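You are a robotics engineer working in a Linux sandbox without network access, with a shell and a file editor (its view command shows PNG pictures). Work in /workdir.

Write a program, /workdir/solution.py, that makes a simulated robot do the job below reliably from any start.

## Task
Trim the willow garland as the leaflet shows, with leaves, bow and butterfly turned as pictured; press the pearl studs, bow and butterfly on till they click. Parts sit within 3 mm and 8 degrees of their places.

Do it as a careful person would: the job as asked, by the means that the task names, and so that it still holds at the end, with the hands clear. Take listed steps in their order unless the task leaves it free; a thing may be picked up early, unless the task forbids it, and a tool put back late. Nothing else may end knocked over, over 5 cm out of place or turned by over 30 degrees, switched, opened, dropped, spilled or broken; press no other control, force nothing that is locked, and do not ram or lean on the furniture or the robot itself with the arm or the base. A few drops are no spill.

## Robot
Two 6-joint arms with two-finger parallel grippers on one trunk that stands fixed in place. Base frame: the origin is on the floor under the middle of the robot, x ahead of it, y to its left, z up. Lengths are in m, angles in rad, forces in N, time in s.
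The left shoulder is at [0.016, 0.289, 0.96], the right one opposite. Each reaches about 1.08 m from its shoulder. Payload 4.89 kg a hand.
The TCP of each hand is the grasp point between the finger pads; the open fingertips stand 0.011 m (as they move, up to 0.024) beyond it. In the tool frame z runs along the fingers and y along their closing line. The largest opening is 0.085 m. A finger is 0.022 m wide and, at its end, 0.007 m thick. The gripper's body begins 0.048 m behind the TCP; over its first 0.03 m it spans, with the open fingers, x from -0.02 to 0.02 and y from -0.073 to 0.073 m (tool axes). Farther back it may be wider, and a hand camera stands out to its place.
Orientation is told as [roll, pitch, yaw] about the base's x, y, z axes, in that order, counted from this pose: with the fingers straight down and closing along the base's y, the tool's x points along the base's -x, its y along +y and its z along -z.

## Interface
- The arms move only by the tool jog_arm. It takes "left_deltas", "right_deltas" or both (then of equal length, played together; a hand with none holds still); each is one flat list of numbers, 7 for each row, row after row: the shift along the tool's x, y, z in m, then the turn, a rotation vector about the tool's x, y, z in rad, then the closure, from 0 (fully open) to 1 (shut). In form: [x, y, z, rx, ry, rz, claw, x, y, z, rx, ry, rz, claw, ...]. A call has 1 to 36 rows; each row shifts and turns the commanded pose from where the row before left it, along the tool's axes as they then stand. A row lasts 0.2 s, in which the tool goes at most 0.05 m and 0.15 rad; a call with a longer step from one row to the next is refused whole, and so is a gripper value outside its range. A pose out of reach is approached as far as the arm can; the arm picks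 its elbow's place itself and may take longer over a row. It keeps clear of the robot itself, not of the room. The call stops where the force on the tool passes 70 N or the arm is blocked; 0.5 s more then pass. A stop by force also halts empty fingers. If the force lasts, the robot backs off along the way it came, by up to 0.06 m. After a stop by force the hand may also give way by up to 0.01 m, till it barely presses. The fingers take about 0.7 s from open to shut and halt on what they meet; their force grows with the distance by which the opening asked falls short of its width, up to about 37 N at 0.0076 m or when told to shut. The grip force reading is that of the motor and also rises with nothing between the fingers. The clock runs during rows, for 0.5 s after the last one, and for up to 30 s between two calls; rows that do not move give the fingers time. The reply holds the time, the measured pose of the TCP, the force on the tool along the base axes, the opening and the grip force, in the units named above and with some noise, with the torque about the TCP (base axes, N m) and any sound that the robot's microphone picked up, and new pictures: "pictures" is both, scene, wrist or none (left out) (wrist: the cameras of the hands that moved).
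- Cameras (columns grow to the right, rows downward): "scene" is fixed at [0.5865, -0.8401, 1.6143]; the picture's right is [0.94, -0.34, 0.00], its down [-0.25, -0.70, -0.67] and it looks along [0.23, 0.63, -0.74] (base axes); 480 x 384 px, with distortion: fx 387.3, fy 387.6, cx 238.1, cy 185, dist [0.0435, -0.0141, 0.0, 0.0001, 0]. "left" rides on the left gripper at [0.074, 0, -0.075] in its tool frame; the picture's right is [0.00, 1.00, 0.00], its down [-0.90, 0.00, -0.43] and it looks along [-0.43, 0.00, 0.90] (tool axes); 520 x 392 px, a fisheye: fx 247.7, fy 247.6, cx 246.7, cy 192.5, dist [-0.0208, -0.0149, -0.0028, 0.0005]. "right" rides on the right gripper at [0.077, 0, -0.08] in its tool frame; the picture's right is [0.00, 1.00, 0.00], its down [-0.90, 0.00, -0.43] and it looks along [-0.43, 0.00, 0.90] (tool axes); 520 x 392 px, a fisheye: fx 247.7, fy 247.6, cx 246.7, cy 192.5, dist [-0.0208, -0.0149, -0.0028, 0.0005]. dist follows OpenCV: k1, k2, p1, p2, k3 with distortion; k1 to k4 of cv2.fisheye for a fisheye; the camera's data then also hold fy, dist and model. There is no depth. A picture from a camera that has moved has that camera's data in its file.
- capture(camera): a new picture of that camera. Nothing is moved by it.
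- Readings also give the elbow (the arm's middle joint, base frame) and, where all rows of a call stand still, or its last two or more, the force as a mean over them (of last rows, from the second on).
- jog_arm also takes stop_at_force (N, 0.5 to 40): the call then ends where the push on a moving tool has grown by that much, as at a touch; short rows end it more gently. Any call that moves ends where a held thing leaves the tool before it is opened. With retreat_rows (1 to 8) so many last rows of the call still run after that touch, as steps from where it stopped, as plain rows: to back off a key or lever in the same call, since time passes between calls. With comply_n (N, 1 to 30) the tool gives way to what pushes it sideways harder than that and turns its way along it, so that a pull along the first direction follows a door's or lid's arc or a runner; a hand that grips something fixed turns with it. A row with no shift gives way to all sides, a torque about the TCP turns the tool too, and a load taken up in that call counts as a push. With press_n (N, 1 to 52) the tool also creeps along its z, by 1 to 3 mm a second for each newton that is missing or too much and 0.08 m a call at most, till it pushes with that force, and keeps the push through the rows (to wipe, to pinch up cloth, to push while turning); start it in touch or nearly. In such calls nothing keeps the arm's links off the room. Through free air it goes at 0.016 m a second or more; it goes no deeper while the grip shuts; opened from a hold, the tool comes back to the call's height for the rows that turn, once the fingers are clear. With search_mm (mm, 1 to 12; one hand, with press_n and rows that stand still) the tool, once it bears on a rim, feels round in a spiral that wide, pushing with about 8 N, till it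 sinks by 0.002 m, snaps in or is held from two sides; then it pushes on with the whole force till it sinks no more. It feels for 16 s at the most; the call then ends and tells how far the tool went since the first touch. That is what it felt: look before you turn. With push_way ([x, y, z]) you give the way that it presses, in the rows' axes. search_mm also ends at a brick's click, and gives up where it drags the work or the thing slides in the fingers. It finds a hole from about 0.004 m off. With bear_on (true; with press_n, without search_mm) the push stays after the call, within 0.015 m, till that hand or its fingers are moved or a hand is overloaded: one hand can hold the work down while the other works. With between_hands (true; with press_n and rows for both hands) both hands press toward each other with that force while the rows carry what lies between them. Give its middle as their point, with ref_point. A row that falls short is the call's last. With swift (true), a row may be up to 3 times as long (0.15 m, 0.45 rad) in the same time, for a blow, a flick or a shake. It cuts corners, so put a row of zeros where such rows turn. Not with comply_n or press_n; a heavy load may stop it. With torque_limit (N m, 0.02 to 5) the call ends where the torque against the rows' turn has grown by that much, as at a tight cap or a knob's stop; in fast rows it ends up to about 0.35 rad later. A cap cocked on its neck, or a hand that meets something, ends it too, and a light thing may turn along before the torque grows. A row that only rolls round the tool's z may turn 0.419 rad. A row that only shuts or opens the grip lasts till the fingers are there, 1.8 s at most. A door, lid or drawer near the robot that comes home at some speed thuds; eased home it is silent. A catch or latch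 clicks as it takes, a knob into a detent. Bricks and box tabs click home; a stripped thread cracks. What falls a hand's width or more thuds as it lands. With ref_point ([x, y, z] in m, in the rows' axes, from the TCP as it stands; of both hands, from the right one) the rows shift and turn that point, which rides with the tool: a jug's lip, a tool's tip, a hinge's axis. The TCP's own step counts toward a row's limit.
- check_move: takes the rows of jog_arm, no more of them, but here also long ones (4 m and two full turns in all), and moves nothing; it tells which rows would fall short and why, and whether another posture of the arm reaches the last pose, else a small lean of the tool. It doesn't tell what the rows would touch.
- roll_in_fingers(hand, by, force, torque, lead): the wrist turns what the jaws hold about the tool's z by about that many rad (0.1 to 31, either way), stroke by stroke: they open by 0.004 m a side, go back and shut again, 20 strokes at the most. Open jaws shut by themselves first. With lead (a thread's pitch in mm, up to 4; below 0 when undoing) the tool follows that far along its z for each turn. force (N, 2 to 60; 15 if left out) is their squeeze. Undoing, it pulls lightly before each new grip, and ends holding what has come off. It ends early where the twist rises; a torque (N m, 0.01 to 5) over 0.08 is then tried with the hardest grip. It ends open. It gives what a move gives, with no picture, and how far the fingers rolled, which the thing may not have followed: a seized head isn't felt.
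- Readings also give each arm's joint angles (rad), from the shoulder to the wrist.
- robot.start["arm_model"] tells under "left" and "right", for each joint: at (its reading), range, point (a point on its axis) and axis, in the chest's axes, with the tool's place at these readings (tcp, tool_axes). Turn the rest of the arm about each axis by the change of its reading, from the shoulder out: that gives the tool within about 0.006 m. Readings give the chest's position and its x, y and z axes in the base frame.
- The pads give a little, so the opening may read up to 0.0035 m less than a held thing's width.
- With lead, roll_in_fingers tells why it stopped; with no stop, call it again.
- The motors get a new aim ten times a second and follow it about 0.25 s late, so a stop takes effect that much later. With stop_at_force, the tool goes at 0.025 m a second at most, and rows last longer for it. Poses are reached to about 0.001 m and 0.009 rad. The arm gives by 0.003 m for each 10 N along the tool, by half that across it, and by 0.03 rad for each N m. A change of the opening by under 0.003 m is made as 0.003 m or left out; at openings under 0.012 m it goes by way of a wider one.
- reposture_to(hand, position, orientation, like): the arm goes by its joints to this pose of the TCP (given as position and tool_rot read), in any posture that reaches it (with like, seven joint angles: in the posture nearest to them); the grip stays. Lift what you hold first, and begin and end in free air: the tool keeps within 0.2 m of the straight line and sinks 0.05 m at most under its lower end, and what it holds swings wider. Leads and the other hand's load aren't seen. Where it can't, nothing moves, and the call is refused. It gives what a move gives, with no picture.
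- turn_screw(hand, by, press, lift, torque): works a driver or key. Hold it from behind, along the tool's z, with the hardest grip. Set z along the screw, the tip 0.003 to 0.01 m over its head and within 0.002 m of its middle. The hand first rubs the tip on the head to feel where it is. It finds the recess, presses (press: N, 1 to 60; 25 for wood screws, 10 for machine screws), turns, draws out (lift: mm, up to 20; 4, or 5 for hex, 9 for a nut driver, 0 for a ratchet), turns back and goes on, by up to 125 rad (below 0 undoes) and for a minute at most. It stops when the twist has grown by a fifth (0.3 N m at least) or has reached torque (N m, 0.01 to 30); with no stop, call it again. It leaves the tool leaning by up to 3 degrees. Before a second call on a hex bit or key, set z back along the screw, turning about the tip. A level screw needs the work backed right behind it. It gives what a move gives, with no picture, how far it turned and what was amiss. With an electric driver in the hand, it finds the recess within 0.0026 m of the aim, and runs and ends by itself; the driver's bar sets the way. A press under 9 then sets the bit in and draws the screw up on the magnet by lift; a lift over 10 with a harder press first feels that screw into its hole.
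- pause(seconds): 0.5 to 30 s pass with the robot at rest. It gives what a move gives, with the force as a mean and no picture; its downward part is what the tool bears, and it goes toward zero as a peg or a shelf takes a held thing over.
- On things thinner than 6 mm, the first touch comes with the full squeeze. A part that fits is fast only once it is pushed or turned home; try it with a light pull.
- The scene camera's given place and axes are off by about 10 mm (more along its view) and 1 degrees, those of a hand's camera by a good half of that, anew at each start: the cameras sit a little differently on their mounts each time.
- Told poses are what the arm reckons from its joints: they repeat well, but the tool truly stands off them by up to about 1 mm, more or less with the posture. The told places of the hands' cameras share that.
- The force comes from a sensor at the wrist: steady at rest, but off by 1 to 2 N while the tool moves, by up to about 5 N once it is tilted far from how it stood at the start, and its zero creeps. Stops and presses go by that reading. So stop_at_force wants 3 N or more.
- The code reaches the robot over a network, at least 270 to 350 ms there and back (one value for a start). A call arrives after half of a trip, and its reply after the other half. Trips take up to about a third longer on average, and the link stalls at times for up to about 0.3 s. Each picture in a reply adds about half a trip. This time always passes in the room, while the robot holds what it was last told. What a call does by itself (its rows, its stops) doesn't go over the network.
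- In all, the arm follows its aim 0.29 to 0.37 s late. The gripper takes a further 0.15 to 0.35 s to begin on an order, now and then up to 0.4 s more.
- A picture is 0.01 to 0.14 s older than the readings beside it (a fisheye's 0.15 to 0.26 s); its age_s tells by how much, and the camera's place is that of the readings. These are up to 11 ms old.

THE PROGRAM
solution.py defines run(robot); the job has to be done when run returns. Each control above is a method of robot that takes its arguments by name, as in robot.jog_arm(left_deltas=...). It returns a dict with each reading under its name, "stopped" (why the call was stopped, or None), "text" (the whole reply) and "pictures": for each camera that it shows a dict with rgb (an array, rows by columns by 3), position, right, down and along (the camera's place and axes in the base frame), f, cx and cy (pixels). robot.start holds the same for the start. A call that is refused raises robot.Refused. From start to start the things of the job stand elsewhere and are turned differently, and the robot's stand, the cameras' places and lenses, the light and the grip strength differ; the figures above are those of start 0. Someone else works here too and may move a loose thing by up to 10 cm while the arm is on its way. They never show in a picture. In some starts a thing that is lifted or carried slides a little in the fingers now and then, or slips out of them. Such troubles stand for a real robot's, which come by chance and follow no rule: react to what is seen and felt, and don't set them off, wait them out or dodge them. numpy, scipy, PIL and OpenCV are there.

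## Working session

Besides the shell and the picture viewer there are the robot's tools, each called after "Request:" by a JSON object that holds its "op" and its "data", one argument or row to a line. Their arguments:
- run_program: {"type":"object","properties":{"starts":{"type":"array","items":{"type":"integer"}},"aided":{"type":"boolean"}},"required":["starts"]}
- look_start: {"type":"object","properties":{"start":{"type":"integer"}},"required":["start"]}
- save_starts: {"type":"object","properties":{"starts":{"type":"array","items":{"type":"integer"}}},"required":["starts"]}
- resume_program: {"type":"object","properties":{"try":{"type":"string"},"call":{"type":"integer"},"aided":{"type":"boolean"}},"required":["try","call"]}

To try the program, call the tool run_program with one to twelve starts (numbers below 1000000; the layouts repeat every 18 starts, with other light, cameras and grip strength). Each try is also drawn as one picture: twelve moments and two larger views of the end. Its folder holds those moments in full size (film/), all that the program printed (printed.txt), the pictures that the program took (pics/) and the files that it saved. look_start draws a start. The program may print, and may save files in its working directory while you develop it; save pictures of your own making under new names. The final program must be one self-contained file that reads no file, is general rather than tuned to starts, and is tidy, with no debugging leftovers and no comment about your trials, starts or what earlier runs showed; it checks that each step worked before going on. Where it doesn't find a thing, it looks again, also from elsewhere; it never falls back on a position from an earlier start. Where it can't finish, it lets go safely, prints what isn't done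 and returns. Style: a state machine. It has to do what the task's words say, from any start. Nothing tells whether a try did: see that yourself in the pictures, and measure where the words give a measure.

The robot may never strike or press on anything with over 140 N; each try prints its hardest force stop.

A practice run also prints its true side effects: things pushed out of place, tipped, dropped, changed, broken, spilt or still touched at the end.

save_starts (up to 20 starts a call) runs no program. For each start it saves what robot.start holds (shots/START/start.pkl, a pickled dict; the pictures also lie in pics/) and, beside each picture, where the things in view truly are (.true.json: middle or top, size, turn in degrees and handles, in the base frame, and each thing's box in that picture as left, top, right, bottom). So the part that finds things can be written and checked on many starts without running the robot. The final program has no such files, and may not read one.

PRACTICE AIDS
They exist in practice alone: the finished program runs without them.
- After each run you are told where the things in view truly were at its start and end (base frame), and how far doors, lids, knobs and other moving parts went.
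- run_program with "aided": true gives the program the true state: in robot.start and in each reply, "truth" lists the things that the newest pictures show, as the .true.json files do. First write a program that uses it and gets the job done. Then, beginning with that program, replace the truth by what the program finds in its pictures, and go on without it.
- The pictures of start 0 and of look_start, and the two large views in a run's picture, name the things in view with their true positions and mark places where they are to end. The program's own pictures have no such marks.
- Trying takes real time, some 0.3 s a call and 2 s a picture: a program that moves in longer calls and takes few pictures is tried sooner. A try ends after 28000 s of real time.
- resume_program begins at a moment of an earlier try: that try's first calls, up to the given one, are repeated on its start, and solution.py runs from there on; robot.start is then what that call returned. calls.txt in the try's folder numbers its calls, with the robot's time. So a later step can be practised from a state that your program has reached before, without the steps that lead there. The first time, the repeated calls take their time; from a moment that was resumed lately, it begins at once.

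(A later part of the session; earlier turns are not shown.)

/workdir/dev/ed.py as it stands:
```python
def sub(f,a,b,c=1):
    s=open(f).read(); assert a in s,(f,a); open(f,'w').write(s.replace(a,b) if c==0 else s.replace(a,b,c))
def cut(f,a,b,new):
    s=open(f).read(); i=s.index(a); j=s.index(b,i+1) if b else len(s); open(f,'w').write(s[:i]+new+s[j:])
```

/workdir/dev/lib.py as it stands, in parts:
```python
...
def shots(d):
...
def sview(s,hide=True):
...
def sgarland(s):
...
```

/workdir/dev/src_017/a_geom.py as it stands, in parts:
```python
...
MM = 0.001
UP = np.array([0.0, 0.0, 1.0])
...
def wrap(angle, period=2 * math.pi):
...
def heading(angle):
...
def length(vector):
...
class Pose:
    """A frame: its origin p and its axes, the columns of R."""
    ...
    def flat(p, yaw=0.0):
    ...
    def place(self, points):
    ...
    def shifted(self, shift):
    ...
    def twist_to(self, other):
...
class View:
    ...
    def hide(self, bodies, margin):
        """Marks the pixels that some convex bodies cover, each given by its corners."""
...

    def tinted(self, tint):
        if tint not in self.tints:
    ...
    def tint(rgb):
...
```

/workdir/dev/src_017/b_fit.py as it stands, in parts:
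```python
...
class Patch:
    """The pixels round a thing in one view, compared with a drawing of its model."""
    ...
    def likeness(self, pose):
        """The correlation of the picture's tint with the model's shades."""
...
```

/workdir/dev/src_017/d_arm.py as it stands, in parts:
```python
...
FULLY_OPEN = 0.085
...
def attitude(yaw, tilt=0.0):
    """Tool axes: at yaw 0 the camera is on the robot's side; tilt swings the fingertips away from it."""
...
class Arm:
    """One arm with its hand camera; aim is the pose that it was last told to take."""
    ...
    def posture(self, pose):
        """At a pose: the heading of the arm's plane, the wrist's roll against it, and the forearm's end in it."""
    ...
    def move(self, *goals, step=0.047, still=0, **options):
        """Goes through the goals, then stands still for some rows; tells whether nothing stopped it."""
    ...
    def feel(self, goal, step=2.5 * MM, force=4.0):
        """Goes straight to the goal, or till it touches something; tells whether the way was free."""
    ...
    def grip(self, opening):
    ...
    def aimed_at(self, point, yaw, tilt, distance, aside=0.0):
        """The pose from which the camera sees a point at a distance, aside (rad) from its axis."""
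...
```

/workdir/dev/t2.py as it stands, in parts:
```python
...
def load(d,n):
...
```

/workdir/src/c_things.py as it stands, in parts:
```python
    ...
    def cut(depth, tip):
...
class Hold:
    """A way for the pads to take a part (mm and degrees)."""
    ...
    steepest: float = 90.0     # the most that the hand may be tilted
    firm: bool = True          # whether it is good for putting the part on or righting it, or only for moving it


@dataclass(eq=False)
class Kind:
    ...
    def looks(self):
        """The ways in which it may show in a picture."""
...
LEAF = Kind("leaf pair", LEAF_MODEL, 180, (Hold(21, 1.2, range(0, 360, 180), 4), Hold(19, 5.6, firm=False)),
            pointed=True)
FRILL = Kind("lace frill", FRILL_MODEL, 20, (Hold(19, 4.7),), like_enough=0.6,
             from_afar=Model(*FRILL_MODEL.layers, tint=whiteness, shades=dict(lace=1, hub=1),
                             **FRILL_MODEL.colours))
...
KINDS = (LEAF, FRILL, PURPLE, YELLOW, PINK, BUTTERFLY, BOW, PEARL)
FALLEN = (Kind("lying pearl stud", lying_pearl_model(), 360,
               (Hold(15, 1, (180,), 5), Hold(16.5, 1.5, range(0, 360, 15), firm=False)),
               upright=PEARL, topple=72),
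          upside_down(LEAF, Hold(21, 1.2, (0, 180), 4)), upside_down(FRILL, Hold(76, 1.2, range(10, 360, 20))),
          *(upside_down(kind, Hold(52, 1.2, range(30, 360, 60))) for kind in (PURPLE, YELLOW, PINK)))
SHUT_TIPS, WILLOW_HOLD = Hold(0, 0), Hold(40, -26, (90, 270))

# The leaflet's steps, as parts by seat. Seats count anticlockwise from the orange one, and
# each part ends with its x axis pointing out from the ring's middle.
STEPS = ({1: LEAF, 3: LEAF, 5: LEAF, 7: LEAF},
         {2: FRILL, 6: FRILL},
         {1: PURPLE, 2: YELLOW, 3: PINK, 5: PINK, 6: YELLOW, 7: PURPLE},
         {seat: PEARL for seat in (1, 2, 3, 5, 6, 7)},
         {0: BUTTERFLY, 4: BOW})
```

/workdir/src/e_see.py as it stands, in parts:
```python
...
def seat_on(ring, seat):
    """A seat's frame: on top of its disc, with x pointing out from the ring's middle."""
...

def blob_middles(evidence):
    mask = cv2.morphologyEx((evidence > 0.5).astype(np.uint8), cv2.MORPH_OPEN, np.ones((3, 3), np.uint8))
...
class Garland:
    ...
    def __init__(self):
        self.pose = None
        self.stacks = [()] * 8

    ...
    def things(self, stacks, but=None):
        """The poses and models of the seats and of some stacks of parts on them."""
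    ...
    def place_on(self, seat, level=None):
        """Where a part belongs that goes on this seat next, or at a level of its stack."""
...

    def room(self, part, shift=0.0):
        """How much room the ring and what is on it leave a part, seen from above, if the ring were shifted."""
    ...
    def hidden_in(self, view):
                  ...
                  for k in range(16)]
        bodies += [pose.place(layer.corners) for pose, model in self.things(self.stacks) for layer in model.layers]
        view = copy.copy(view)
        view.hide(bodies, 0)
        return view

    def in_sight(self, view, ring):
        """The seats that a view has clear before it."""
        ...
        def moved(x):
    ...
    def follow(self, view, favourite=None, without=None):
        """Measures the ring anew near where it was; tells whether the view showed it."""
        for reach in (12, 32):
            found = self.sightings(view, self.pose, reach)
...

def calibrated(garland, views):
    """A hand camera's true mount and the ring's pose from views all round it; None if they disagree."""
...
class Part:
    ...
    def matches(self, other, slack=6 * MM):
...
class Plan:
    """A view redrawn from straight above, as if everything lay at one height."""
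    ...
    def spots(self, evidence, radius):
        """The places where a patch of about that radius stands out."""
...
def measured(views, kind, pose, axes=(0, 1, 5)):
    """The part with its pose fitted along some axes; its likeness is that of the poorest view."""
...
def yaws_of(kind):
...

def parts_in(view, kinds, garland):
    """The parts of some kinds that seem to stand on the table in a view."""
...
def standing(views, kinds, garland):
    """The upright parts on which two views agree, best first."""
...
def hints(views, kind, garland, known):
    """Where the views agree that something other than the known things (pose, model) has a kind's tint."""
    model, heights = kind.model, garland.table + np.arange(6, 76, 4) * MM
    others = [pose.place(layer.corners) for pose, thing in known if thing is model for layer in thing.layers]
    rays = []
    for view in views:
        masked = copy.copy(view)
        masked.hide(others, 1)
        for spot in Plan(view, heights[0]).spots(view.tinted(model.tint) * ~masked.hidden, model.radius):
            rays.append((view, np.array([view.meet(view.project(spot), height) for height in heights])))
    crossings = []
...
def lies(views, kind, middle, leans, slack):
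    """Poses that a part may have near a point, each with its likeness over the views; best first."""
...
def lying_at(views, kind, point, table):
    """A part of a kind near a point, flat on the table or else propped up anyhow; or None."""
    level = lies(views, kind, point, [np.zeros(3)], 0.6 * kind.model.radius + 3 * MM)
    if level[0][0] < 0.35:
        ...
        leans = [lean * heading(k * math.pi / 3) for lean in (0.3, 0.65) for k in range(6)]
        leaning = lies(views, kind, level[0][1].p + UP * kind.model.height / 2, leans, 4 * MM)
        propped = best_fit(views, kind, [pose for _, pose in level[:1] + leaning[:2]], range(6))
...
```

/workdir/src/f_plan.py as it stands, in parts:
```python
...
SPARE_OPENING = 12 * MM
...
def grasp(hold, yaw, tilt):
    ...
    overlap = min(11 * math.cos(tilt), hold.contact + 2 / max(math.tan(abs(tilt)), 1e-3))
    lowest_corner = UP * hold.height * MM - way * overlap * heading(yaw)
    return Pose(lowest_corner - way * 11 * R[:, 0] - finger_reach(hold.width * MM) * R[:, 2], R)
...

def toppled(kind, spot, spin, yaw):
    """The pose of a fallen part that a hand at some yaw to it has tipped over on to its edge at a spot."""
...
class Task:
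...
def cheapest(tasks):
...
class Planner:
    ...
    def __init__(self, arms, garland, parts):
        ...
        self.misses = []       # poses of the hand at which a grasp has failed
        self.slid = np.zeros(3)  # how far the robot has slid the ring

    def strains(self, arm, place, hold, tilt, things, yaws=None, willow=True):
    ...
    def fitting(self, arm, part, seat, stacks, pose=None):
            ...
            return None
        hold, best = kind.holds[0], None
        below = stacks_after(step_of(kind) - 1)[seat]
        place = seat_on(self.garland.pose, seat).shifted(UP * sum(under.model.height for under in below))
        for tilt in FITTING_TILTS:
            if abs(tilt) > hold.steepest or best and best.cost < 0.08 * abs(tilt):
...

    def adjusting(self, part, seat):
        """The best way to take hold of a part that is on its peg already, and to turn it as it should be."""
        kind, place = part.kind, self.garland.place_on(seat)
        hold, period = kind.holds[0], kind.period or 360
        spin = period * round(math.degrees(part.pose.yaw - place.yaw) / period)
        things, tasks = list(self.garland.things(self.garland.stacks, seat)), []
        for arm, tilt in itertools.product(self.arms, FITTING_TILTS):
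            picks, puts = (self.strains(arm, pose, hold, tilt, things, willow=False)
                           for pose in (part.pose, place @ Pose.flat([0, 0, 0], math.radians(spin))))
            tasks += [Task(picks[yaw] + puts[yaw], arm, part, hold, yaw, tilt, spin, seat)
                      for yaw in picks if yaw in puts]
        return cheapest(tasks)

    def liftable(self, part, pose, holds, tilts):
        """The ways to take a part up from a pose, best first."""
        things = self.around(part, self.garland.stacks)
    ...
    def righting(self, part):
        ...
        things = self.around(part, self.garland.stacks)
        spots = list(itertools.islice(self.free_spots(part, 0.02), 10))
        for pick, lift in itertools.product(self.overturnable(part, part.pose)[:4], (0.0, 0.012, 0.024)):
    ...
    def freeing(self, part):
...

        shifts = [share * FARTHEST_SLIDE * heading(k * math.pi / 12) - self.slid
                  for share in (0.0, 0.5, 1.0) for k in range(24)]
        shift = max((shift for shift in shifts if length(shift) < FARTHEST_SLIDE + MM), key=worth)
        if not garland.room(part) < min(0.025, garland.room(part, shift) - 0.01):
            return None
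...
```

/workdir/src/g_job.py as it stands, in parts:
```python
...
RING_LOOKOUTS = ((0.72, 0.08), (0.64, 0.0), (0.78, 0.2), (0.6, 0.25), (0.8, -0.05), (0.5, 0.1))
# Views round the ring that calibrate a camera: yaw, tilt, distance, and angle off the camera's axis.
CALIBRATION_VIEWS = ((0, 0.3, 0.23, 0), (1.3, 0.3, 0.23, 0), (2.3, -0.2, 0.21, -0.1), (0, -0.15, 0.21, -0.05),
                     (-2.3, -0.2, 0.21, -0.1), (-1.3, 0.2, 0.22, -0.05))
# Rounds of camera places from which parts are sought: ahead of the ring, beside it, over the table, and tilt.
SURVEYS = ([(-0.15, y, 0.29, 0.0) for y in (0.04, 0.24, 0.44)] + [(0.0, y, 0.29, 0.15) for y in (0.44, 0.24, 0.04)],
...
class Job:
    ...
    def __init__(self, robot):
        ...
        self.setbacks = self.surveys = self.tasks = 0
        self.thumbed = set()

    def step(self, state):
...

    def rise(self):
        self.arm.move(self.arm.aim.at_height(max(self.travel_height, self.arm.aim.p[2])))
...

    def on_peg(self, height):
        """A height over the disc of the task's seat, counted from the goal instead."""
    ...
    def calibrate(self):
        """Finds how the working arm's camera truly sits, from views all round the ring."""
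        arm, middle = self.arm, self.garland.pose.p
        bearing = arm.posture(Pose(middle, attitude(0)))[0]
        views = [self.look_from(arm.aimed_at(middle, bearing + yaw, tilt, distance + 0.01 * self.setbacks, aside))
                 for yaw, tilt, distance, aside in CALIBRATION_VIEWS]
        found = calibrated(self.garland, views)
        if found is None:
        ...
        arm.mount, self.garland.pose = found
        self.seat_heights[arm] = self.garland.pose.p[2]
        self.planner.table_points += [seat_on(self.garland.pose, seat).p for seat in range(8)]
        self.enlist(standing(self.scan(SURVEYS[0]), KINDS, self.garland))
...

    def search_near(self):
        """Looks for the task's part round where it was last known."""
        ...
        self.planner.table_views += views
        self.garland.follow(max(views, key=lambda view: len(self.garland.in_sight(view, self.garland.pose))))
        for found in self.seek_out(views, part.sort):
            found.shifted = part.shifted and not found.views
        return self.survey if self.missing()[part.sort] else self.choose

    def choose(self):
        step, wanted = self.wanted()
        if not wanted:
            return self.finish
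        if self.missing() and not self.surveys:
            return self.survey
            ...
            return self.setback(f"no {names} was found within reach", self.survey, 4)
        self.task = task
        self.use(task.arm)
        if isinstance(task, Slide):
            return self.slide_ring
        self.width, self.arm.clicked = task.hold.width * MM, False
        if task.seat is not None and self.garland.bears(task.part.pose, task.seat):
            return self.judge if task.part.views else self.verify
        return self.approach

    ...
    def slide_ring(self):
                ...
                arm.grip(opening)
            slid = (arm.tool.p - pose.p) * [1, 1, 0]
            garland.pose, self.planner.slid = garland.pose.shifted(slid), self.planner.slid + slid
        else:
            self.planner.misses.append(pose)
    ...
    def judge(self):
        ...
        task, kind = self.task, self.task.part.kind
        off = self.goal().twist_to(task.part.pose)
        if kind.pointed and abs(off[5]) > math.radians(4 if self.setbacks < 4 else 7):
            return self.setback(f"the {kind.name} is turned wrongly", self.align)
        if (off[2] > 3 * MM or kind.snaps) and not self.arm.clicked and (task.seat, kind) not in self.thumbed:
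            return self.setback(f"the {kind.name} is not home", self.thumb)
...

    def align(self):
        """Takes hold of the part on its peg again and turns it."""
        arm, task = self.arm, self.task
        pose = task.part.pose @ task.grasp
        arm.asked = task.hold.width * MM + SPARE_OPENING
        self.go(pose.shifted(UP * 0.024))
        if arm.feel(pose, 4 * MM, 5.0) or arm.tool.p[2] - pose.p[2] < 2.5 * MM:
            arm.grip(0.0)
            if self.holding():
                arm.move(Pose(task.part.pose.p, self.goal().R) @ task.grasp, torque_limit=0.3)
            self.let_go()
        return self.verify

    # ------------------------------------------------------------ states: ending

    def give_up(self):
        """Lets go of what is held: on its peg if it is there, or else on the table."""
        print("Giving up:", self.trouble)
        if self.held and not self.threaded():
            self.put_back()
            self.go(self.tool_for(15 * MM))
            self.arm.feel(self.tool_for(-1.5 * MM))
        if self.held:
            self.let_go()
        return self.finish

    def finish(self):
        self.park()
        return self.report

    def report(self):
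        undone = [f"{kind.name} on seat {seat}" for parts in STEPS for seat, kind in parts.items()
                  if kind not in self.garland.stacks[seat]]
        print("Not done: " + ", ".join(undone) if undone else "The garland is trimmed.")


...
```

View /workdir/v/a.png

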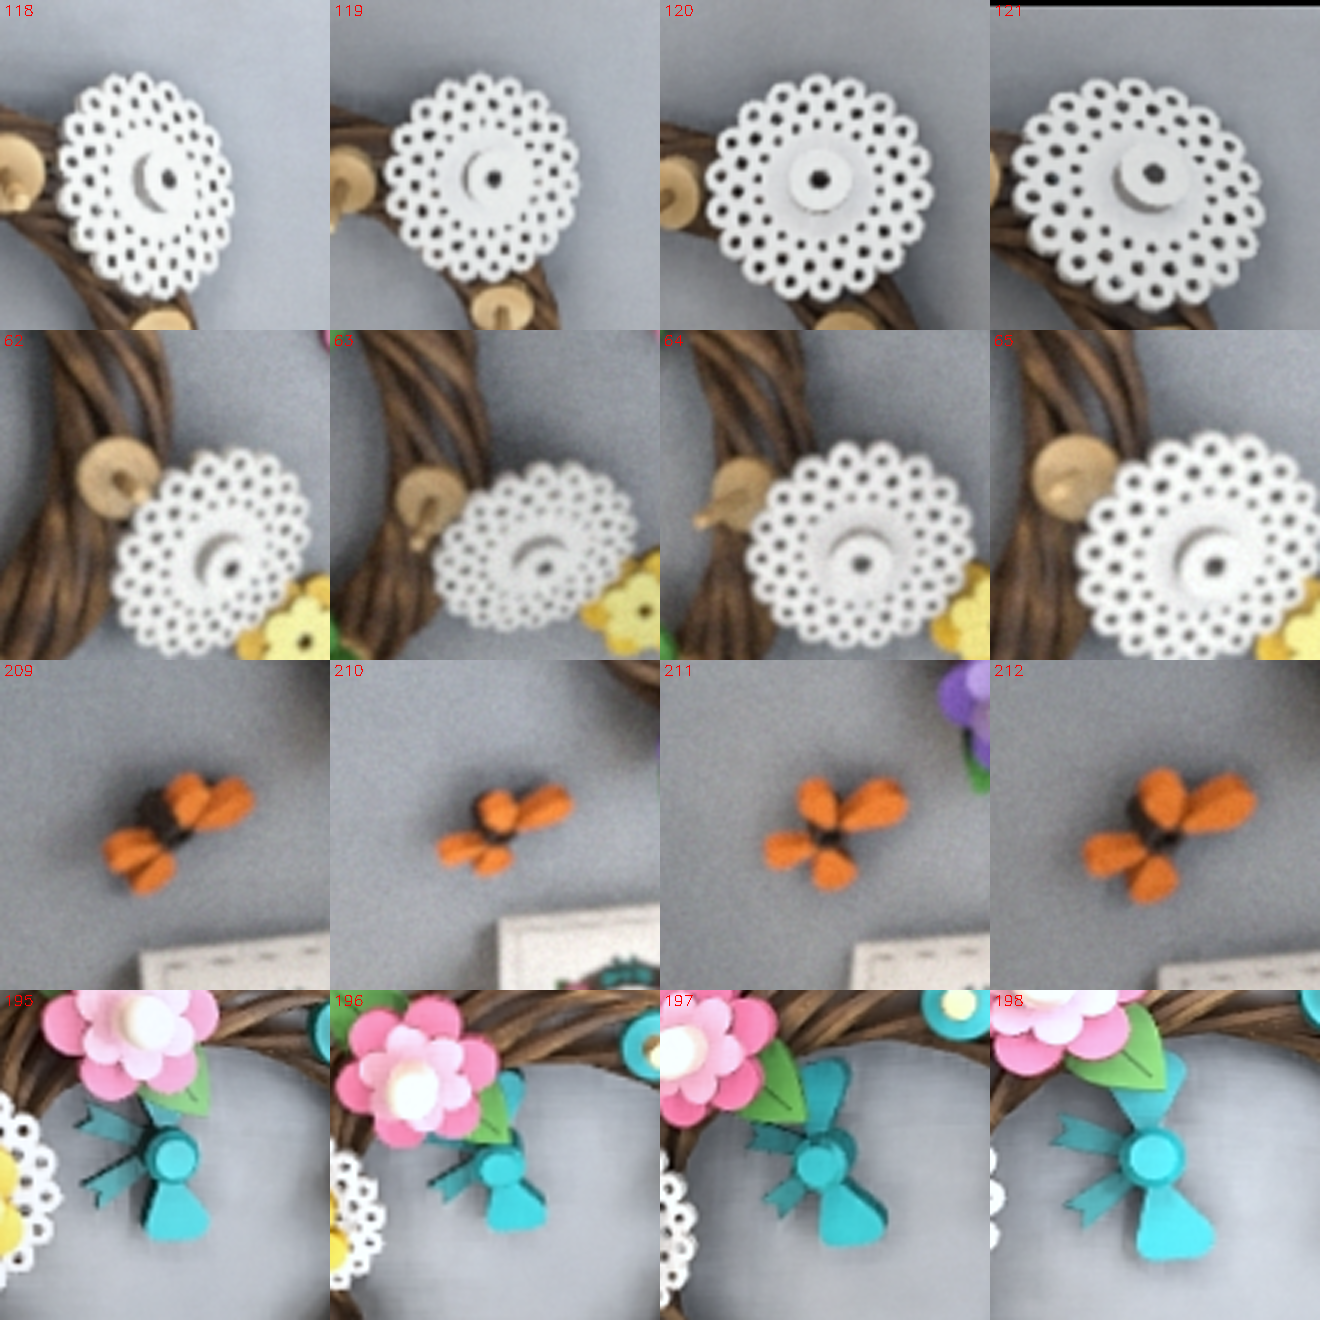

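```bash
cd /workdir; python - <<'E'
exec(open('/workdir/dev/lib.py').read())
for d,ii in (('018_start68',range(118,122)),('018_start72',range(62,66)),('017_start68',range(49,53)),('018_start73',range(55,59))):
    S=shots(d); V=[sview(S[i]) for i in ii]; g=sgarland(S[ii[-1]])
    for look in FRILL.looks:
        print(d,look.model.tint.__name__,[np.round(Plan(v,g.table+0.006).spots(v.tinted(look.model.tint),look.model.radius)[:,:2]*1000).tolist() for v in V][:4])
        print('   hints',[np.round((p-[0,0,g.table])*1000).tolist() for p in hints(V,look,g,list(g.things(g.stacks)))][:6])
E
```

```text
018_start68 eyelets [[[831.0, -119.0], [740.0, 96.0], [690.0, 246.0]], [[714.0, -54.0], [729.0, 92.0], [691.0, 249.0], [901.0, 254.0], [855.0, 305.0], [633.0, 410.0], [700.0, 425.0]], [[687.0, -73.0], [601.0, 79.0], [736.0, 94.0], [984.0, 139.0], [762.0, 217.0], [687.0, 250.0], [867.0, 313.0]], [[829.0, -153.0], [1003.0, 38.0], [733.0, 95.0], [992.0, 98.0], [931.0, 243.0], [707.0, 245.0]]]
   hints [[734.0, 94.0, 18.0], [688.0, 247.0, 14.0], [690.0, -14.0, 62.0]]
018_start68 whiteness [[[836.0, -128.0], [636.0, -63.0], [833.0, -18.0], [969.0, 36.0], [744.0, 94.0], [894.0, 156.0], [687.0, 273.0]], [[642.0, -85.0], [748.0, 87.0], [888.0, 141.0], [583.0, 179.0], [757.0, 257.0], [715.0, 381.0]], [[645.0, -86.0], [739.0, 83.0], [1012.0, 193.0], [759.0, 260.0], [855.0, 260.0], [720.0, 383.0], [852.0, 403.0]], [[823.0, -144.0], [655.0, -126.0], [737.0, 90.0], [1036.0, 99.0], [994.0, 204.0], [755.0, 257.0], [854.0, 258.0]]]
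   hints [[737.0, 90.0, 26.0], [806.0, -103.0, 46.0], [643.0, -86.0, 6.0], [855.0, 259.0, 6.0], [758.0, 259.0, 6.0], [832.0, -16.0, 10.0]]
018_start72 eyelets [[[875.0, -271.0], [1025.0, -157.0], [848.0, -52.0], [1046.0, 11.0], [806.0, 72.0], [691.0, 83.0], [1027.0, 105.0], [647.0, 150.0], [673.0, 234.0], [812.0, 287.0]], [[818.0, -253.0], [887.0, -222.0], [706.0, -195.0], [823.0, -36.0], [983.0, 44.0], [806.0, 69.0], [695.0, 81.0], [667.0, 243.0]], [[857.0, -61.0], [987.0, 16.0], [804.0, 64.0], [969.0, 127.0], [669.0, 248.0], [774.0, 308.0]], [[1006.0, -58.0], [830.0, -38.0], [809.0, 65.0], [1055.0, 79.0], [671.0, 245.0], [794.0, 337.0]]]
   hints [[803.0, 67.0, 14.0], [668.0, 246.0, 6.0], [924.0, 38.0, 58.0], [695.0, 78.0, 18.0], [845.0, -50.0, 22.0], [813.0, -12.0, 74.0]]
018_start72 whiteness [[[800.0, -237.0], [1051.0, -123.0], [821.0, -40.0], [1094.0, 6.0], [1025.0, 59.0], [805.0, 74.0], [1004.0, 146.0], [668.0, 242.0], [782.0, 288.0]], [[740.0, -226.0], [854.0, -60.0], [814.0, 71.0], [706.0, 72.0], [829.0, 177.0], [664.0, 258.0]], [[858.0, -67.0], [951.0, 26.0], [813.0, 61.0], [707.0, 71.0], [1020.0, 130.0], [666.0, 257.0], [822.0, 337.0]], [[860.0, -67.0], [1025.0, -46.0], [1025.0, 53.0], [806.0, 68.0], [917.0, 94.0], [1004.0, 131.0], [661.0, 257.0], [877.0, 287.0]]]
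   hints [[803.0, 67.0, 22.0], [666.0, 251.0, 14.0], [1008.0, 53.0, 22.0], [859.0, -67.0, 6.0], [706.0, 72.0, 6.0]]
017_start68 eyelets [[[956.0, -399.0], [867.0, -373.0], [822.0, -190.0], [962.0, -168.0], [680.0, 15.0], [744.0, 107.0]], [[852.0, -372.0], [818.0, -186.0], [956.0, -159.0], [1040.0, -114.0], [1004.0, 0.0], [690.0, 33.0], [600.0, 72.0], [756.0, 102.0], [756.0, 216.0]], [[815.0, -299.0], [823.0, -187.0], [959.0, -166.0], [1033.0, -140.0], [1043.0, 79.0], [758.0, 100.0], [917.0, 236.0], [692.0, 238.0]], [[886.0, -340.0], [826.0, -184.0], [963.0, -167.0], [1122.0, -98.0], [1090.0, -20.0], [1056.0, 68.0], [750.0, 103.0], [978.0, 146.0], [763.0, 217.0]]]
   hints [[820.0, -188.0, 6.0], [760.0, 217.0, 6.0], [960.0, -167.0, 6.0], [757.0, 98.0, 10.0]]
017_start68 whiteness [[[857.0, -391.0], [800.0, -340.0], [873.0, -292.0], [1053.0, -282.0], [824.0, -184.0], [1077.0, -156.0], [920.0, -141.0], [1061.0, -60.0], [801.0, -36.0], [666.0, 5.0], [954.0, 33.0]], [[896.0, -354.0], [803.0, -333.0], [884.0, -294.0], [821.0, -186.0], [971.0, -72.0], [804.0, -40.0], [617.0, 41.0], [951.0, 45.0], [864.0, 117.0], [726.0, 219.0]], [[872.0, -292.0], [821.0, -187.0], [976.0, -98.0], [755.0, -28.0], [1012.0, 128.0], [925.0, 245.0], [734.0, 257.0], [680.0, 260.0]], [[892.0, -352.0], [849.0, -320.0], [823.0, -185.0], [1068.0, -74.0], [852.0, -20.0], [1045.0, 19.0], [948.0, 91.0], [738.0, 149.0]]]
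   hints [[822.0, -184.0, 10.0], [952.0, 42.0, 6.0], [800.0, -43.0, 18.0], [800.0, -339.0, 6.0], [873.0, -292.0, 6.0]]
018_start73 eyelets [[[919.0, -335.0], [790.0, -329.0], [1038.0, -302.0], [889.0, -159.0], [1051.0, -158.0], [702.0, -26.0], [928.0, -26.0], [1012.0, -11.0]], [[915.0, -330.0], [793.0, -324.0], [883.0, -154.0], [1054.0, -145.0], [1018.0, -49.0], [697.0, 0.0], [708.0, 161.0]], [[916.0, -325.0], [844.0, -274.0], [889.0, -156.0], [1037.0, -93.0], [1043.0, 65.0], [977.0, 143.0], [709.0, 150.0]], [[919.0, -332.0], [809.0, -323.0], [1045.0, -305.0], [890.0, -157.0], [1103.0, -119.0], [1097.0, -22.0], [1019.0, 73.0], [764.0, 112.0]]]
   hints [[886.0, -155.0, 6.0], [915.0, -327.0, 6.0], [792.0, -326.0, 6.0]]
018_start73 whiteness [[[798.0, -311.0], [894.0, -155.0], [1086.0, -150.0], [973.0, -56.0], [771.0, -32.0]], [[703.0, -367.0], [795.0, -313.0], [786.0, -183.0], [894.0, -156.0], [789.0, -28.0], [619.0, 29.0], [936.0, 66.0], [760.0, 156.0]], [[781.0, -313.0], [794.0, -235.0], [1010.0, -229.0], [895.0, -156.0], [1097.0, -78.0], [766.0, -30.0], [1051.0, 11.0], [947.0, 86.0], [695.0, 138.0]], [[844.0, -281.0], [961.0, -281.0], [1076.0, -274.0], [892.0, -155.0], [1148.0, -121.0], [1075.0, -62.0], [790.0, -32.0], [1024.0, 50.0], [847.0, 155.0]]]
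   hints [[891.0, -155.0, 10.0], [789.0, -30.0, 6.0], [795.0, -313.0, 6.0]]
```

```bash
cd /workdir; python - <<'E'
exec(open('dev/ed.py').read())
f='src/e_see.py'
sub(f,'''    level = lies(views, kind, point, [np.zeros(3)], 0.6 * kind.model.radius + 3 * MM)''','''    roughly = kind.looks[-1]
    level = lies(views, roughly, point, [np.zeros(3)], 0.6 * kind.model.radius + 3 * MM)''')
sub(f,'leaning = lies(views, kind, level','leaning = lies(views, roughly, level')
E
grep -n 'sought.*frill' runs/01[0-3]*/trace.txt | cut -c1-170 | head -20
python dev/t23.py 018_start68 118-121 018_start72 62-65 017_start68 49-52 018_start73 55-58 018_start75 59-62 017_start72 85-88
```

```text
runs/011_start3/trace.txt:289:     s191-194 sought [lace frill 0.84 (888.5,-480.7) z0 lean0 yaw1] 8s
118-121 hints [[734.0, 94.0, 18.0], [688.0, 247.0, 14.0], [690.0, -14.0, 62.0]]
   lace frill 0.82 [734.5  93. ] z20.4 lean33 yaw5 stray
   8s
62-65 hints [[803.0, 67.0, 14.0], [668.0, 246.0, 6.0], [924.0, 38.0, 58.0], [695.0, 78.0, 18.0], [845.0, -50.0, 22.0], [813.0, -12.0, 74.0]]
   lace frill 0.84 [804.2  66.2] z21.4 lean23 yaw25 stray
   9s
49-52 hints [[820.0, -188.0, 6.0], [760.0, 217.0, 6.0], [960.0, -167.0, 6.0], [757.0, 98.0, 10.0]]
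   lace frill 0.82 [ 821.9 -185.3] z0.0 lean0 yaw2 flat
   13s
55-58 hints [[886.0, -155.0, 6.0], [915.0, -327.0, 6.0], [792.0, -326.0, 6.0]]
   lace frill 0.82 [ 889.5 -153.4] z0.0 lean0 yaw13 flat
   13s
59-62 hints [[680.0, 58.0, 6.0], [663.0, -178.0, 6.0], [785.0, 264.0, 22.0], [697.0, 150.0, 10.0], [692.0, -60.0, 46.0]]
   lace frill 0.82 [680.3  64.2] z0.0 lean0 yaw4 flat
   12s
85-88 hints [[823.0, -215.0, 26.0], [864.0, -343.0, 18.0], [697.0, 69.0, 6.0], [770.0, 15.0, 50.0]]
   lace frill 0.73 [ 817.5 -197.3] z34.1 lean1 yaw2 stray
   18s
```

```bash
cd /workdir; cat > dev/t40.py <<'E'
exec(open('/workdir/dev/lib.py').read())
d='018_start68'; S=shots(d); g=sgarland(S[40])
V=[sview(s) for s in S if s['state']=='calibrate']; V=V[6:12]+V[18:24]
f='dev/parts_t40.pkl'
if not os.path.exists(f):
    P=standing(V[:6],KINDS,g)+standing(V[6:],KINDS,g); pickle.dump([(KINDS.index(p.kind),p.pose.p,p.pose.R,p.likeness) for p in P],open(f,'wb'))
P=[]
for k,p,R,l in pickle.load(open(f,'rb')):
    q=Part(KINDS[k],Pose(p,R),l)
    if not any(q.matches(o,0.012) for o in P): P.append(q)
class R: start=pickle.load(open(f'/workdir/shots/{68%18}/start.pkl','rb'))
arms=[Arm(R,h) for h in ('right','left')]; pl=Planner(arms,g,P); pl.table_views=V+[sview(s) for s in S[31:41] if s['state']=='search_near']
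pl.table_points=[p.pose.p for p in P]+[seat_on(g.pose,s).p for s in range(8)]
gone=[Pose(*s['task']['pose']).p for s in S[:34] if s['state']=='approach']
P[:]=[p for p in P if all(length(p.pose.p-q)>0.01 for q in gone)]
part=Part(FALLEN[1],Pose.flat([0.8339,0.209,g.table]),views=[1]); P.append(part)
print([(p.kind.name[:4],np.round(p.pose.p[:2],2).tolist()) for p in P])
print([(t.arm.name,t.yaw,t.tilt,round(t.cost,2)) for t in pl.overturnable(part,part.pose)])
for spare in (0.02,0.0,-0.01): print(spare,[np.round(s[:2],2).tolist() for s in itertools.islice(pl.free_spots(part,spare),12)])
t0=time.time(); t=pl.righting(part); print(t and (t.arm.name,t.cost,t.place.p),time.time()-t0)
E
python dev/t40.py
```

```text
[('pear', [0.86, -0.39]), ('leaf', [0.7, -0.25]), ('purp', [0.87, -0.28]), ('pear', [0.96, -0.4]), ('yell', [0.97, -0.32]), ('leaf', [0.68, -0.36]), ('pear', [0.89, -0.35]), ('pink', [0.79, -0.33]), ('pear', [0.76, 0.22]), ('lace', [0.77, -0.46]), ('butt', [0.96, -0.17]), ('pear', [0.9, -0.52]), ('pear', [1.04, -0.12]), ('purp', [0.69, 0.25]), ('yell', [0.72, 0.32]), ('pear', [0.59, 0.08]), ('bow', [0.85, 0.33]), ('pink', [0.93, 0.25]), ('pear', [0.57, 0.21]), ('lace', [0.95, 0.45]), ('over', [0.83, 0.21])]
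[('left', 0, 28, 1.13), ('right', 0, 28, 1.49)]
0.02 []
0.0 [[0.83, 0.21], [0.83, 0.23], [0.86, 0.19], [0.84, 0.19], [0.85, 0.21], [0.82, 0.19], [0.88, 0.17], [0.9, 0.18], [0.68, 0.15], [0.92, 0.16], [0.8, -0.02], [0.94, 0.16]]
-0.01 [[0.83, 0.21], [0.83, 0.23], [0.86, 0.19], [0.84, 0.19], [0.85, 0.21], [0.82, 0.19], [0.85, 0.23], [0.81, 0.21], [0.88, 0.17], [0.88, 0.19], [0.81, 0.25], [0.81, 0.23]]
None 0.04534626007080078
```

```bash
cd /workdir; grep -n 'place_on\|bears(\|stacks_after\|step_of' src/*.py dev/hook.py | cut -c1-170
```

```text
src/e_see.py:65:    def place_on(self, seat, level=None):
src/e_see.py:69:    def bears(self, pose, seat):
src/e_see.py:71:        offset = pose.p - self.place_on(seat).p
src/f_plan.py:36:def stacks_after(step):
src/f_plan.py:40:def step_of(kind):
src/f_plan.py:129:        below = stacks_after(step_of(kind) - 1)[seat]
src/f_plan.py:142:        kind, place = part.kind, self.garland.place_on(seat)
src/f_plan.py:184:        stacks = stacks_after(step_of(part.kind))
src/f_plan.py:221:            stacks = stacks_after(step_of(part.kind))
src/f_plan.py:273:            if part.kind is wanted[seat] and self.garland.bears(part.pose, seat):
src/g_job.py:116:        return self.garland.place_on(task.seat) @ Pose.flat([0, 0, 0], math.radians(task.spin))
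src/g_job.py:249:        if task.seat is not None and self.garland.bears(task.part.pose, task.seat):
```

```bash
cd /workdir; python - <<'E'
exec(open('dev/ed.py').read())
f='src/c_things.py'
sub(f,'''    firm: bool = True          # whether it is good for putting the part on or righting it, or only for moving it
''','''    firm: bool = True          # whether it is good for putting the part on or righting it, or only for moving it
    offset: float = 0.0        # of the pads' middle along the part's x axis
''')
sub(f,'''SHUT_TIPS, WILLOW_HOLD = Hold(0, 0), Hold(40, -26, (90, 270))
''','''SHUT_TIPS, WILLOW_HOLD = Hold(0, 0), Hold(40, -26, (90, 270))
LEAF_TIP_HOLDS = tuple(Hold(21, 0.8, (0, 180), offset=offset) for offset in (40.5, -40.5))
''')
open(f,'a').write('''

def stacks_after(step):
    return [tuple(parts[seat] for parts in STEPS[:step + 1] if seat in parts) for seat in range(8)]


def step_of(kind):
    return next(step for step, parts in enumerate(STEPS) if kind in parts.values())
''')
f='src/f_plan.py'
cut(f,'def stacks_after(step):','def toppled(','')
sub(f,'''    lowest_corner = UP * hold.height * MM - way''','''    lowest_corner = MM * np.array([hold.offset, 0, hold.height]) - way''')
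sub(f,'''        hold, best = kind.holds[0], None
        below = stacks_after(step_of(kind) - 1)[seat]
        place = seat_on(self.garland.pose, seat).shifted(UP * sum(under.model.height for under in below))
''','''        hold, place, best = kind.holds[0], self.garland.place_for(kind, seat), None
''')
cut(f,'    def adjusting(','    def liftable(','''    def adjusting(self, part, seat):
        """The best way to take hold of a part that is on its peg already, and to turn it as it should be."""
        garland, kind, period = self.garland, part.kind, part.kind.period or 360
        place, cover = garland.place_for(kind, seat), garland.over(kind, seat)
        spin = period * round(math.degrees(part.pose.yaw - place.yaw) / period)
        things, tasks = [*garland.things(garland.stacks, seat), *cover], []
        for arm, hold, tilt in itertools.product(self.arms, LEAF_TIP_HOLDS if cover else kind.holds[:1],
                                                 (0,) if cover else FITTING_TILTS):
            picks, puts = (self.strains(arm, pose, hold, tilt, things, willow=False)
                           for pose in (part.pose, place @ Pose.flat([0, 0, 0], math.radians(spin))))
            tasks += [Task(picks[yaw] + puts[yaw], arm, part, hold, yaw, tilt, spin, seat)
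                      for yaw in picks if yaw in puts]
        return cheapest(tasks)

''')
sub(f,'self.garland.bears(part.pose, seat)','self.garland.bears(part, seat)')
sub(f,'''        spots = list(itertools.islice(self.free_spots(part, 0.02), 10))''','''        spots = list(itertools.islice(itertools.chain(self.free_spots(part, 0.02), self.free_spots(part)), 10))''')
sub(f,'''        self.slid = np.zeros(3)  # how far the robot has slid the ring
''','')
sub(f,'''        shifts = [share * FARTHEST_SLIDE * heading(k * math.pi / 12) - self.slid
''','''        shifts = [(garland.home - garland.pose.p) * [1, 1, 0] + share * FARTHEST_SLIDE * heading(k * math.pi / 12)
''')
sub(f,'''        shift = max((shift for shift in shifts if length(shift) < FARTHEST_SLIDE + MM), key=worth)
''','''        shift = max((shift for shift in shifts if length(shift) < 1.3 * FARTHEST_SLIDE), key=worth, default=0.0)
''')
f='src/e_see.py'
cut(f,'    def place_on(','    def room(','''    def place_for(self, kind, seat):
        """Where a part of a kind belongs on a seat: on top of those that go there before it."""
        below = stacks_after(step_of(kind) - 1)[seat]
        return seat_on(self.pose, seat).shifted(UP * sum(under.model.height for under in below))

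    def over(self, kind, seat):
        """The poses and models of the parts that lie over the one of a kind on a seat."""
        return [(self.place_for(upper, seat), upper.model) for upper in self.stacks[seat]
                if step_of(upper) > step_of(kind)]

    def bears(self, part, seat):
        """Whether a part is on a seat's peg."""
        offset = part.pose.p - self.place_for(part.kind, seat).p
        return length(offset[:2]) < 4 * MM and offset[2] > -5 * MM and part.pose.lean < 0.35

''')
sub(f,'''        self.pose = None
        self.stacks''','''        self.pose = self.home = None
        self.stacks''')
sub(f,'''        bodies += [pose.place(layer.corners) for pose, model in self.things(self.stacks) for layer in model.layers]
        view = copy.copy(view)
        view.hide(bodies, 0)
        return view
''','''        return view.without(bodies + bodies_of(self.things(self.stacks)), 0)
''')
sub(f,'''def blob_middles(''','''def bodies_of(things):
    """Convex bodies that enclose some things (pose, model)."""
    return [pose.place(layer.corners) for pose, model in things for layer in model.layers]


def blob_middles(''')
sub(f,'''    others = [pose.place(layer.corners) for pose, thing in known if thing is model for layer in thing.layers]
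    rays = []
    for view in views:
        masked = copy.copy(view)
        masked.hide(others, 1)
        for spot in Plan(view, heights[0]).spots(view.tinted(model.tint) * ~masked.hidden, model.radius):
''','''    others, rays = bodies_of((pose, thing) for pose, thing in known if thing is model), []
    for view in views:
        evidence = view.tinted(model.tint) * ~view.without(others, 1).hidden
        for spot in Plan(view, heights[0]).spots(evidence, model.radius):
''')
sub(f,'''def parts_in(''','''def covered(views, kind, seat, garland):
    """A part that lies under others on its seat, with its yaw measured by what sticks out."""
    place = garland.place_for(kind, seat)
    others = bodies_of([*garland.things(garland.stacks, seat), *garland.over(kind, seat)])
    views = [view.without(others, 1) for view in views]
    patches = [Patch(view, kind.model, place) for view in views]
    start = max((Pose.flat(place.p, place.yaw + wrap(yaw, math.radians(kind.period))) for yaw in yaws_of(kind)),
                key=lambda pose: sum(patch.likeness(pose) for patch in patches))
    return measured(views, kind, start, (5,))


def parts_in(''')
sub(f,'for reach in (12, 32):','for reach in (12, 32, 60):')
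f='src/a_geom.py'
sub(f,'''    def tinted(self, tint):''','''    def without(self, bodies, margin):
        """A copy with some bodies hidden."""
        view = copy.copy(self)
        view.hide(bodies, margin)
        return view

    def tinted(self, tint):''')
f='src/g_job.py'
sub(f,'self.garland.place_on(task.seat)','self.garland.place_for(task.part.kind, task.seat)')
sub(f,'self.garland.bears(task.part.pose, task.seat)','self.garland.bears(task.part, task.seat)')
sub(f,'''            slid = (arm.tool.p - pose.p) * [1, 1, 0]
            garland.pose, self.planner.slid = garland.pose.shifted(slid), self.planner.slid + slid
''','''            garland.pose = garland.pose.shifted((arm.tool.p - pose.p) * [1, 1, 0])
''')
sub(f,'''        self.seat_heights[arm] = self.garland.pose.p[2]
''','''        self.garland.home, self.seat_heights[arm] = self.garland.pose.p, self.garland.pose.p[2]
''')
E
cat > dev/t41.py <<'E'
exec(open('/workdir/dev/lib.py').read())
for d in sys.argv[1:]:
    S=shots(d); V=[]; o=[]
    I=[i for i,s in enumerate(S) if s['state'] in ('verify','search_near','inspect')][-2:]
    for i in I:
        v=sview(S[i]); g=sgarland(S[i]); g.follow(v); 
        for seat in (1,3,5,7):
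            if seat in g.in_sight(v,g.pose):
                L=covered([v],LEAF,seat,g); o.append('%d:%.1f(%.2f)'%(seat,math.degrees(wrap(L.pose.yaw-seat_on(g.pose,seat).yaw)),L.likeness))
        o.append('|')
    print(d,*o)
E
python dev/t41.py 018_start63 018_start73 018_start75 017_start62 017_start68 016_start100{1,2,3,4,5,6,7,8,9} 015_start{56,62,63,68,71,72,73,75,76,78}; python dev/t40.py | tail -1
```

```text
018_start63 1:-41.7(0.15) 3:-9.9(0.06) 5:45.5(0.12) | 1:-0.4(0.97) 5:20.2(0.92) 7:0.4(0.97) |
018_start73 1:0.1(0.97) 7:0.3(0.96) | 5:-8.6(0.97) 7:1.6(0.97) |
018_start75 1:1.0(0.96) 7:-0.2(0.97) | 3:26.2(0.92) |
017_start62 1:-0.1(0.97) 7:5.0(0.93) | 1:0.3(0.98) 3:2.3(0.96) |
017_start68 1:1.5(0.97) | 3:-1.5(0.98) |
016_start1001 1:1.0(0.94) 3:0.5(0.97) | 1:-0.3(0.97) 7:-0.1(0.98) |
016_start1002 5:0.1(0.98) | 1:-0.0(0.97) 7:-0.2(0.97) |
016_start1003 1:-1.2(0.93) 7:0.6(0.97) | 3:0.1(0.93) |
016_start1004 1:0.7(0.97) 3:0.1(0.97) | 1:0.0(0.96) 7:0.2(0.97) |
016_start1005 3:1.0(0.96) | 1:-0.1(0.96) 7:0.5(0.97) |
016_start1006 1:0.9(0.96) 3:0.6(0.97) | 1:0.0(0.96) 7:0.1(0.96) |
016_start1007 1:0.3(0.97) 7:-6.3(0.96) | 3:1.5(0.96) |
016_start1008 1:-0.6(0.93) 7:-0.2(0.98) | 3:-0.0(0.97) |
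016_start1009 | 1:2.4(0.98) 7:0.7(0.95) |
015_start56 3:-0.2(0.95) | 1:0.2(0.96) 7:-0.5(0.97) |
015_start62 1:0.5(0.98) 3:0.7(0.97) | 1:-0.4(0.97) 7:0.3(0.97) |
015_start63 3:-0.5(0.95) 7:0.9(0.97) | 1:-2.3(0.97) 7:1.0(0.97) |
015_start68 1:0.8(0.95) 3:0.5(0.96) | 1:-0.4(0.96) 7:-0.1(0.97) |
015_start71 1:-1.0(0.95) 7:-0.2(0.95) | 3:-0.2(0.94) |
015_start72 1:0.3(0.95) 7:-0.3(0.97) | 3:-0.9(0.92) |
015_start73 5:0.2(0.96) 7:1.3(0.97) | 1:0.5(0.97) 7:0.0(0.97) |
015_start75 1:-0.1(0.95) 3:-0.6(0.96) | 1:0.9(0.96) 7:-1.0(0.97) |
015_start76 3:0.5(0.95) 7:0.4(0.96) | 1:1.0(0.98) 3:0.7(0.96) |
015_start78 3:-4.1(0.89) | 3:-2.1(0.95) 7:3.3(0.95) |
('left', np.float64(3.502185870055791), array([0.679, 0.15 , 0.784])) 0.1484222412109375
```

```bash
cd /workdir; python - <<'E'
exec(open('dev/ed.py').read())
f='src/g_job.py'
sub(f,'''# Rounds of camera places from''','''INSPECTION_VIEWS = ((0, 0.3, 0.24, 0), (0, 0.05, 0.24, -0.2))
# Rounds of camera places from''')
sub(f,'''# Views round the ring that calibrate a camera: yaw, tilt, distance, and angle off the camera's axis.''','''# Views of the whole ring: yaw, tilt, distance, and angle off the camera's axis.''')
sub(f,'''        self.thumbed = set()
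''','''        self.thumbed, self.turned_leaves = set(), []
''')
sub(f,'''    def rise(self):''','''    def look_round(self, ways):
        """Takes views of the whole ring, from a little farther off after each setback."""
        arm, middle = self.arm, self.garland.pose.p
        arm.asked, bearing = FULLY_OPEN, arm.posture(Pose(middle, attitude(0)))[0]
        return [self.look_from(arm.aimed_at(middle, bearing + yaw, tilt, distance + 0.01 * self.setbacks, aside))
                for yaw, tilt, distance, aside in ways]

    def rise(self):''')
sub(f,'''        arm, middle = self.arm, self.garland.pose.p
        bearing = arm.posture(Pose(middle, attitude(0)))[0]
        views = [self.look_from(arm.aimed_at(middle, bearing + yaw, tilt, distance + 0.01 * self.setbacks, aside))
                 for yaw, tilt, distance, aside in CALIBRATION_VIEWS]
        found''','''        arm, views = self.arm, self.look_round(CALIBRATION_VIEWS)
        found''')
sub(f,'''    def on_peg(self, height):''','''    def askew(self, part, seat):
        """Whether a part on a seat is turned too far; less is asked after repeated setbacks."""
        error = part.pose.yaw - seat_on(self.garland.pose, seat).yaw
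        return part.kind.pointed and (abs(wrap(error, math.radians(part.kind.period)))
                                      > math.radians(5 if self.setbacks < 4 else 7))

    def take_on(self, task):
        self.task = task
        self.use(task.arm)
        self.arm.clicked = False

    def on_peg(self, height):''')
sub(f,'''        self.task = task
        self.use(task.arm)
        if isinstance(task, Slide):
            return self.slide_ring
        self.width, self.arm.clicked = task.hold.width * MM, False
''','''        self.take_on(task)
        if isinstance(task, Slide):
            return self.slide_ring
''')
sub(f,'''        if not wanted:
            return self.finish
''','''        if not wanted:
            return self.inspect
''')
sub(f,'''        off = self.goal().twist_to(task.part.pose)
        if kind.pointed and abs(off[5]) > math.radians(4 if self.setbacks < 4 else 7):
            return self.setback(f"the {kind.name} is turned wrongly", self.align)
        if (off[2] > 3 * MM or kind.snaps) and''','''        if self.askew(task.part, task.seat):
            return self.setback(f"the {kind.name} is turned wrongly", self.align)
        high = task.part.pose.p[2] > self.goal().p[2] + 3 * MM
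        if (high or kind.snaps) and''')
cut(f,'    def align(self):','    # ------------------------------------------------------------ states: ending','''    def align(self):
        """Takes hold of the part on its peg again and turns it."""
        arm, task, part = self.arm, self.task, self.task.part
        pose, twist = part.pose @ task.grasp, part.pose.twist_to(self.goal()) * [0, 0, 0, 1, 1, 1]
        arm.asked = task.hold.width * MM + SPARE_OPENING
        self.go(pose.shifted(UP * 0.024))
        if arm.feel(pose, 4 * MM, 5.0) or arm.tool.p[2] - pose.p[2] < 2.5 * MM:
            try:
                arm.grip(0.0)
                if arm.opening > EMPTY:
                    arm.move(*[part.pose.moved(twist * k / 6) @ task.grasp for k in range(1, 7)], torque_limit=0.3)
            finally:
                self.let_go()
        return self.inspect if part.kind in self.garland.stacks[task.seat] else self.verify

    def inspect(self):
        """Checks on the finished garland that no leaf pair has been turned since it was put on."""
        views = self.look_round(INSPECTION_VIEWS)
        if not any([self.garland.follow(view) for view in views]):
            return self.setback("the ring is not where it was", self.refind_ring, 2)
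        leaves = {seat: covered(views, LEAF, seat, self.garland) for seat in STEPS[step_of(LEAF)]}
        self.turned_leaves = [seat for seat, leaf in leaves.items() if leaf.likeness > 0.6 and self.askew(leaf, seat)]
        task = cheapest(self.planner.adjusting(leaves[seat], seat) for seat in self.turned_leaves)
        if task is None:
            return self.finish
        self.take_on(task)
        return self.setback(f"the leaf pair on seat {task.seat} has been turned", self.align)

''')
sub(f,'''                  if kind not in self.garland.stacks[seat]]
''','''                  if kind not in self.garland.stacks[seat]]
        undone += [f"turning the leaf pair on seat {seat} straight" for seat in self.turned_leaves]
''')
sub(f,'''        self.garland.follow(max(views, key=lambda view: len(self.garland.in_sight(view, self.garland.pose))))
        for found in self.seek_out(views, part.sort):
            found.shifted = part.shifted and not found.views
        return self.survey if self.missing()[part.sort] else self.choose
''','''        seats = {view: len(self.garland.in_sight(view, self.garland.pose)) for view in views}
        best = max(views, key=seats.get)
        ring_lost = not self.garland.follow(best) and seats[best] > 3
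        for found in self.seek_out(views, part.sort):
            found.shifted = part.shifted and not found.views
        if ring_lost:
            return self.setback("the ring is not where it was", self.refind_ring)
        return self.survey if self.missing()[part.sort] else self.choose
''')
E
grep -n 'self.width' src/g_job.py
```

```text
36:        self.task = self.held = self.width = self.trouble = None
158:        return abs(self.arm.opening - self.width) < 2.5 * MM
344:            self.held, self.width = self.task.grasp.inverse(), self.arm.opening
```

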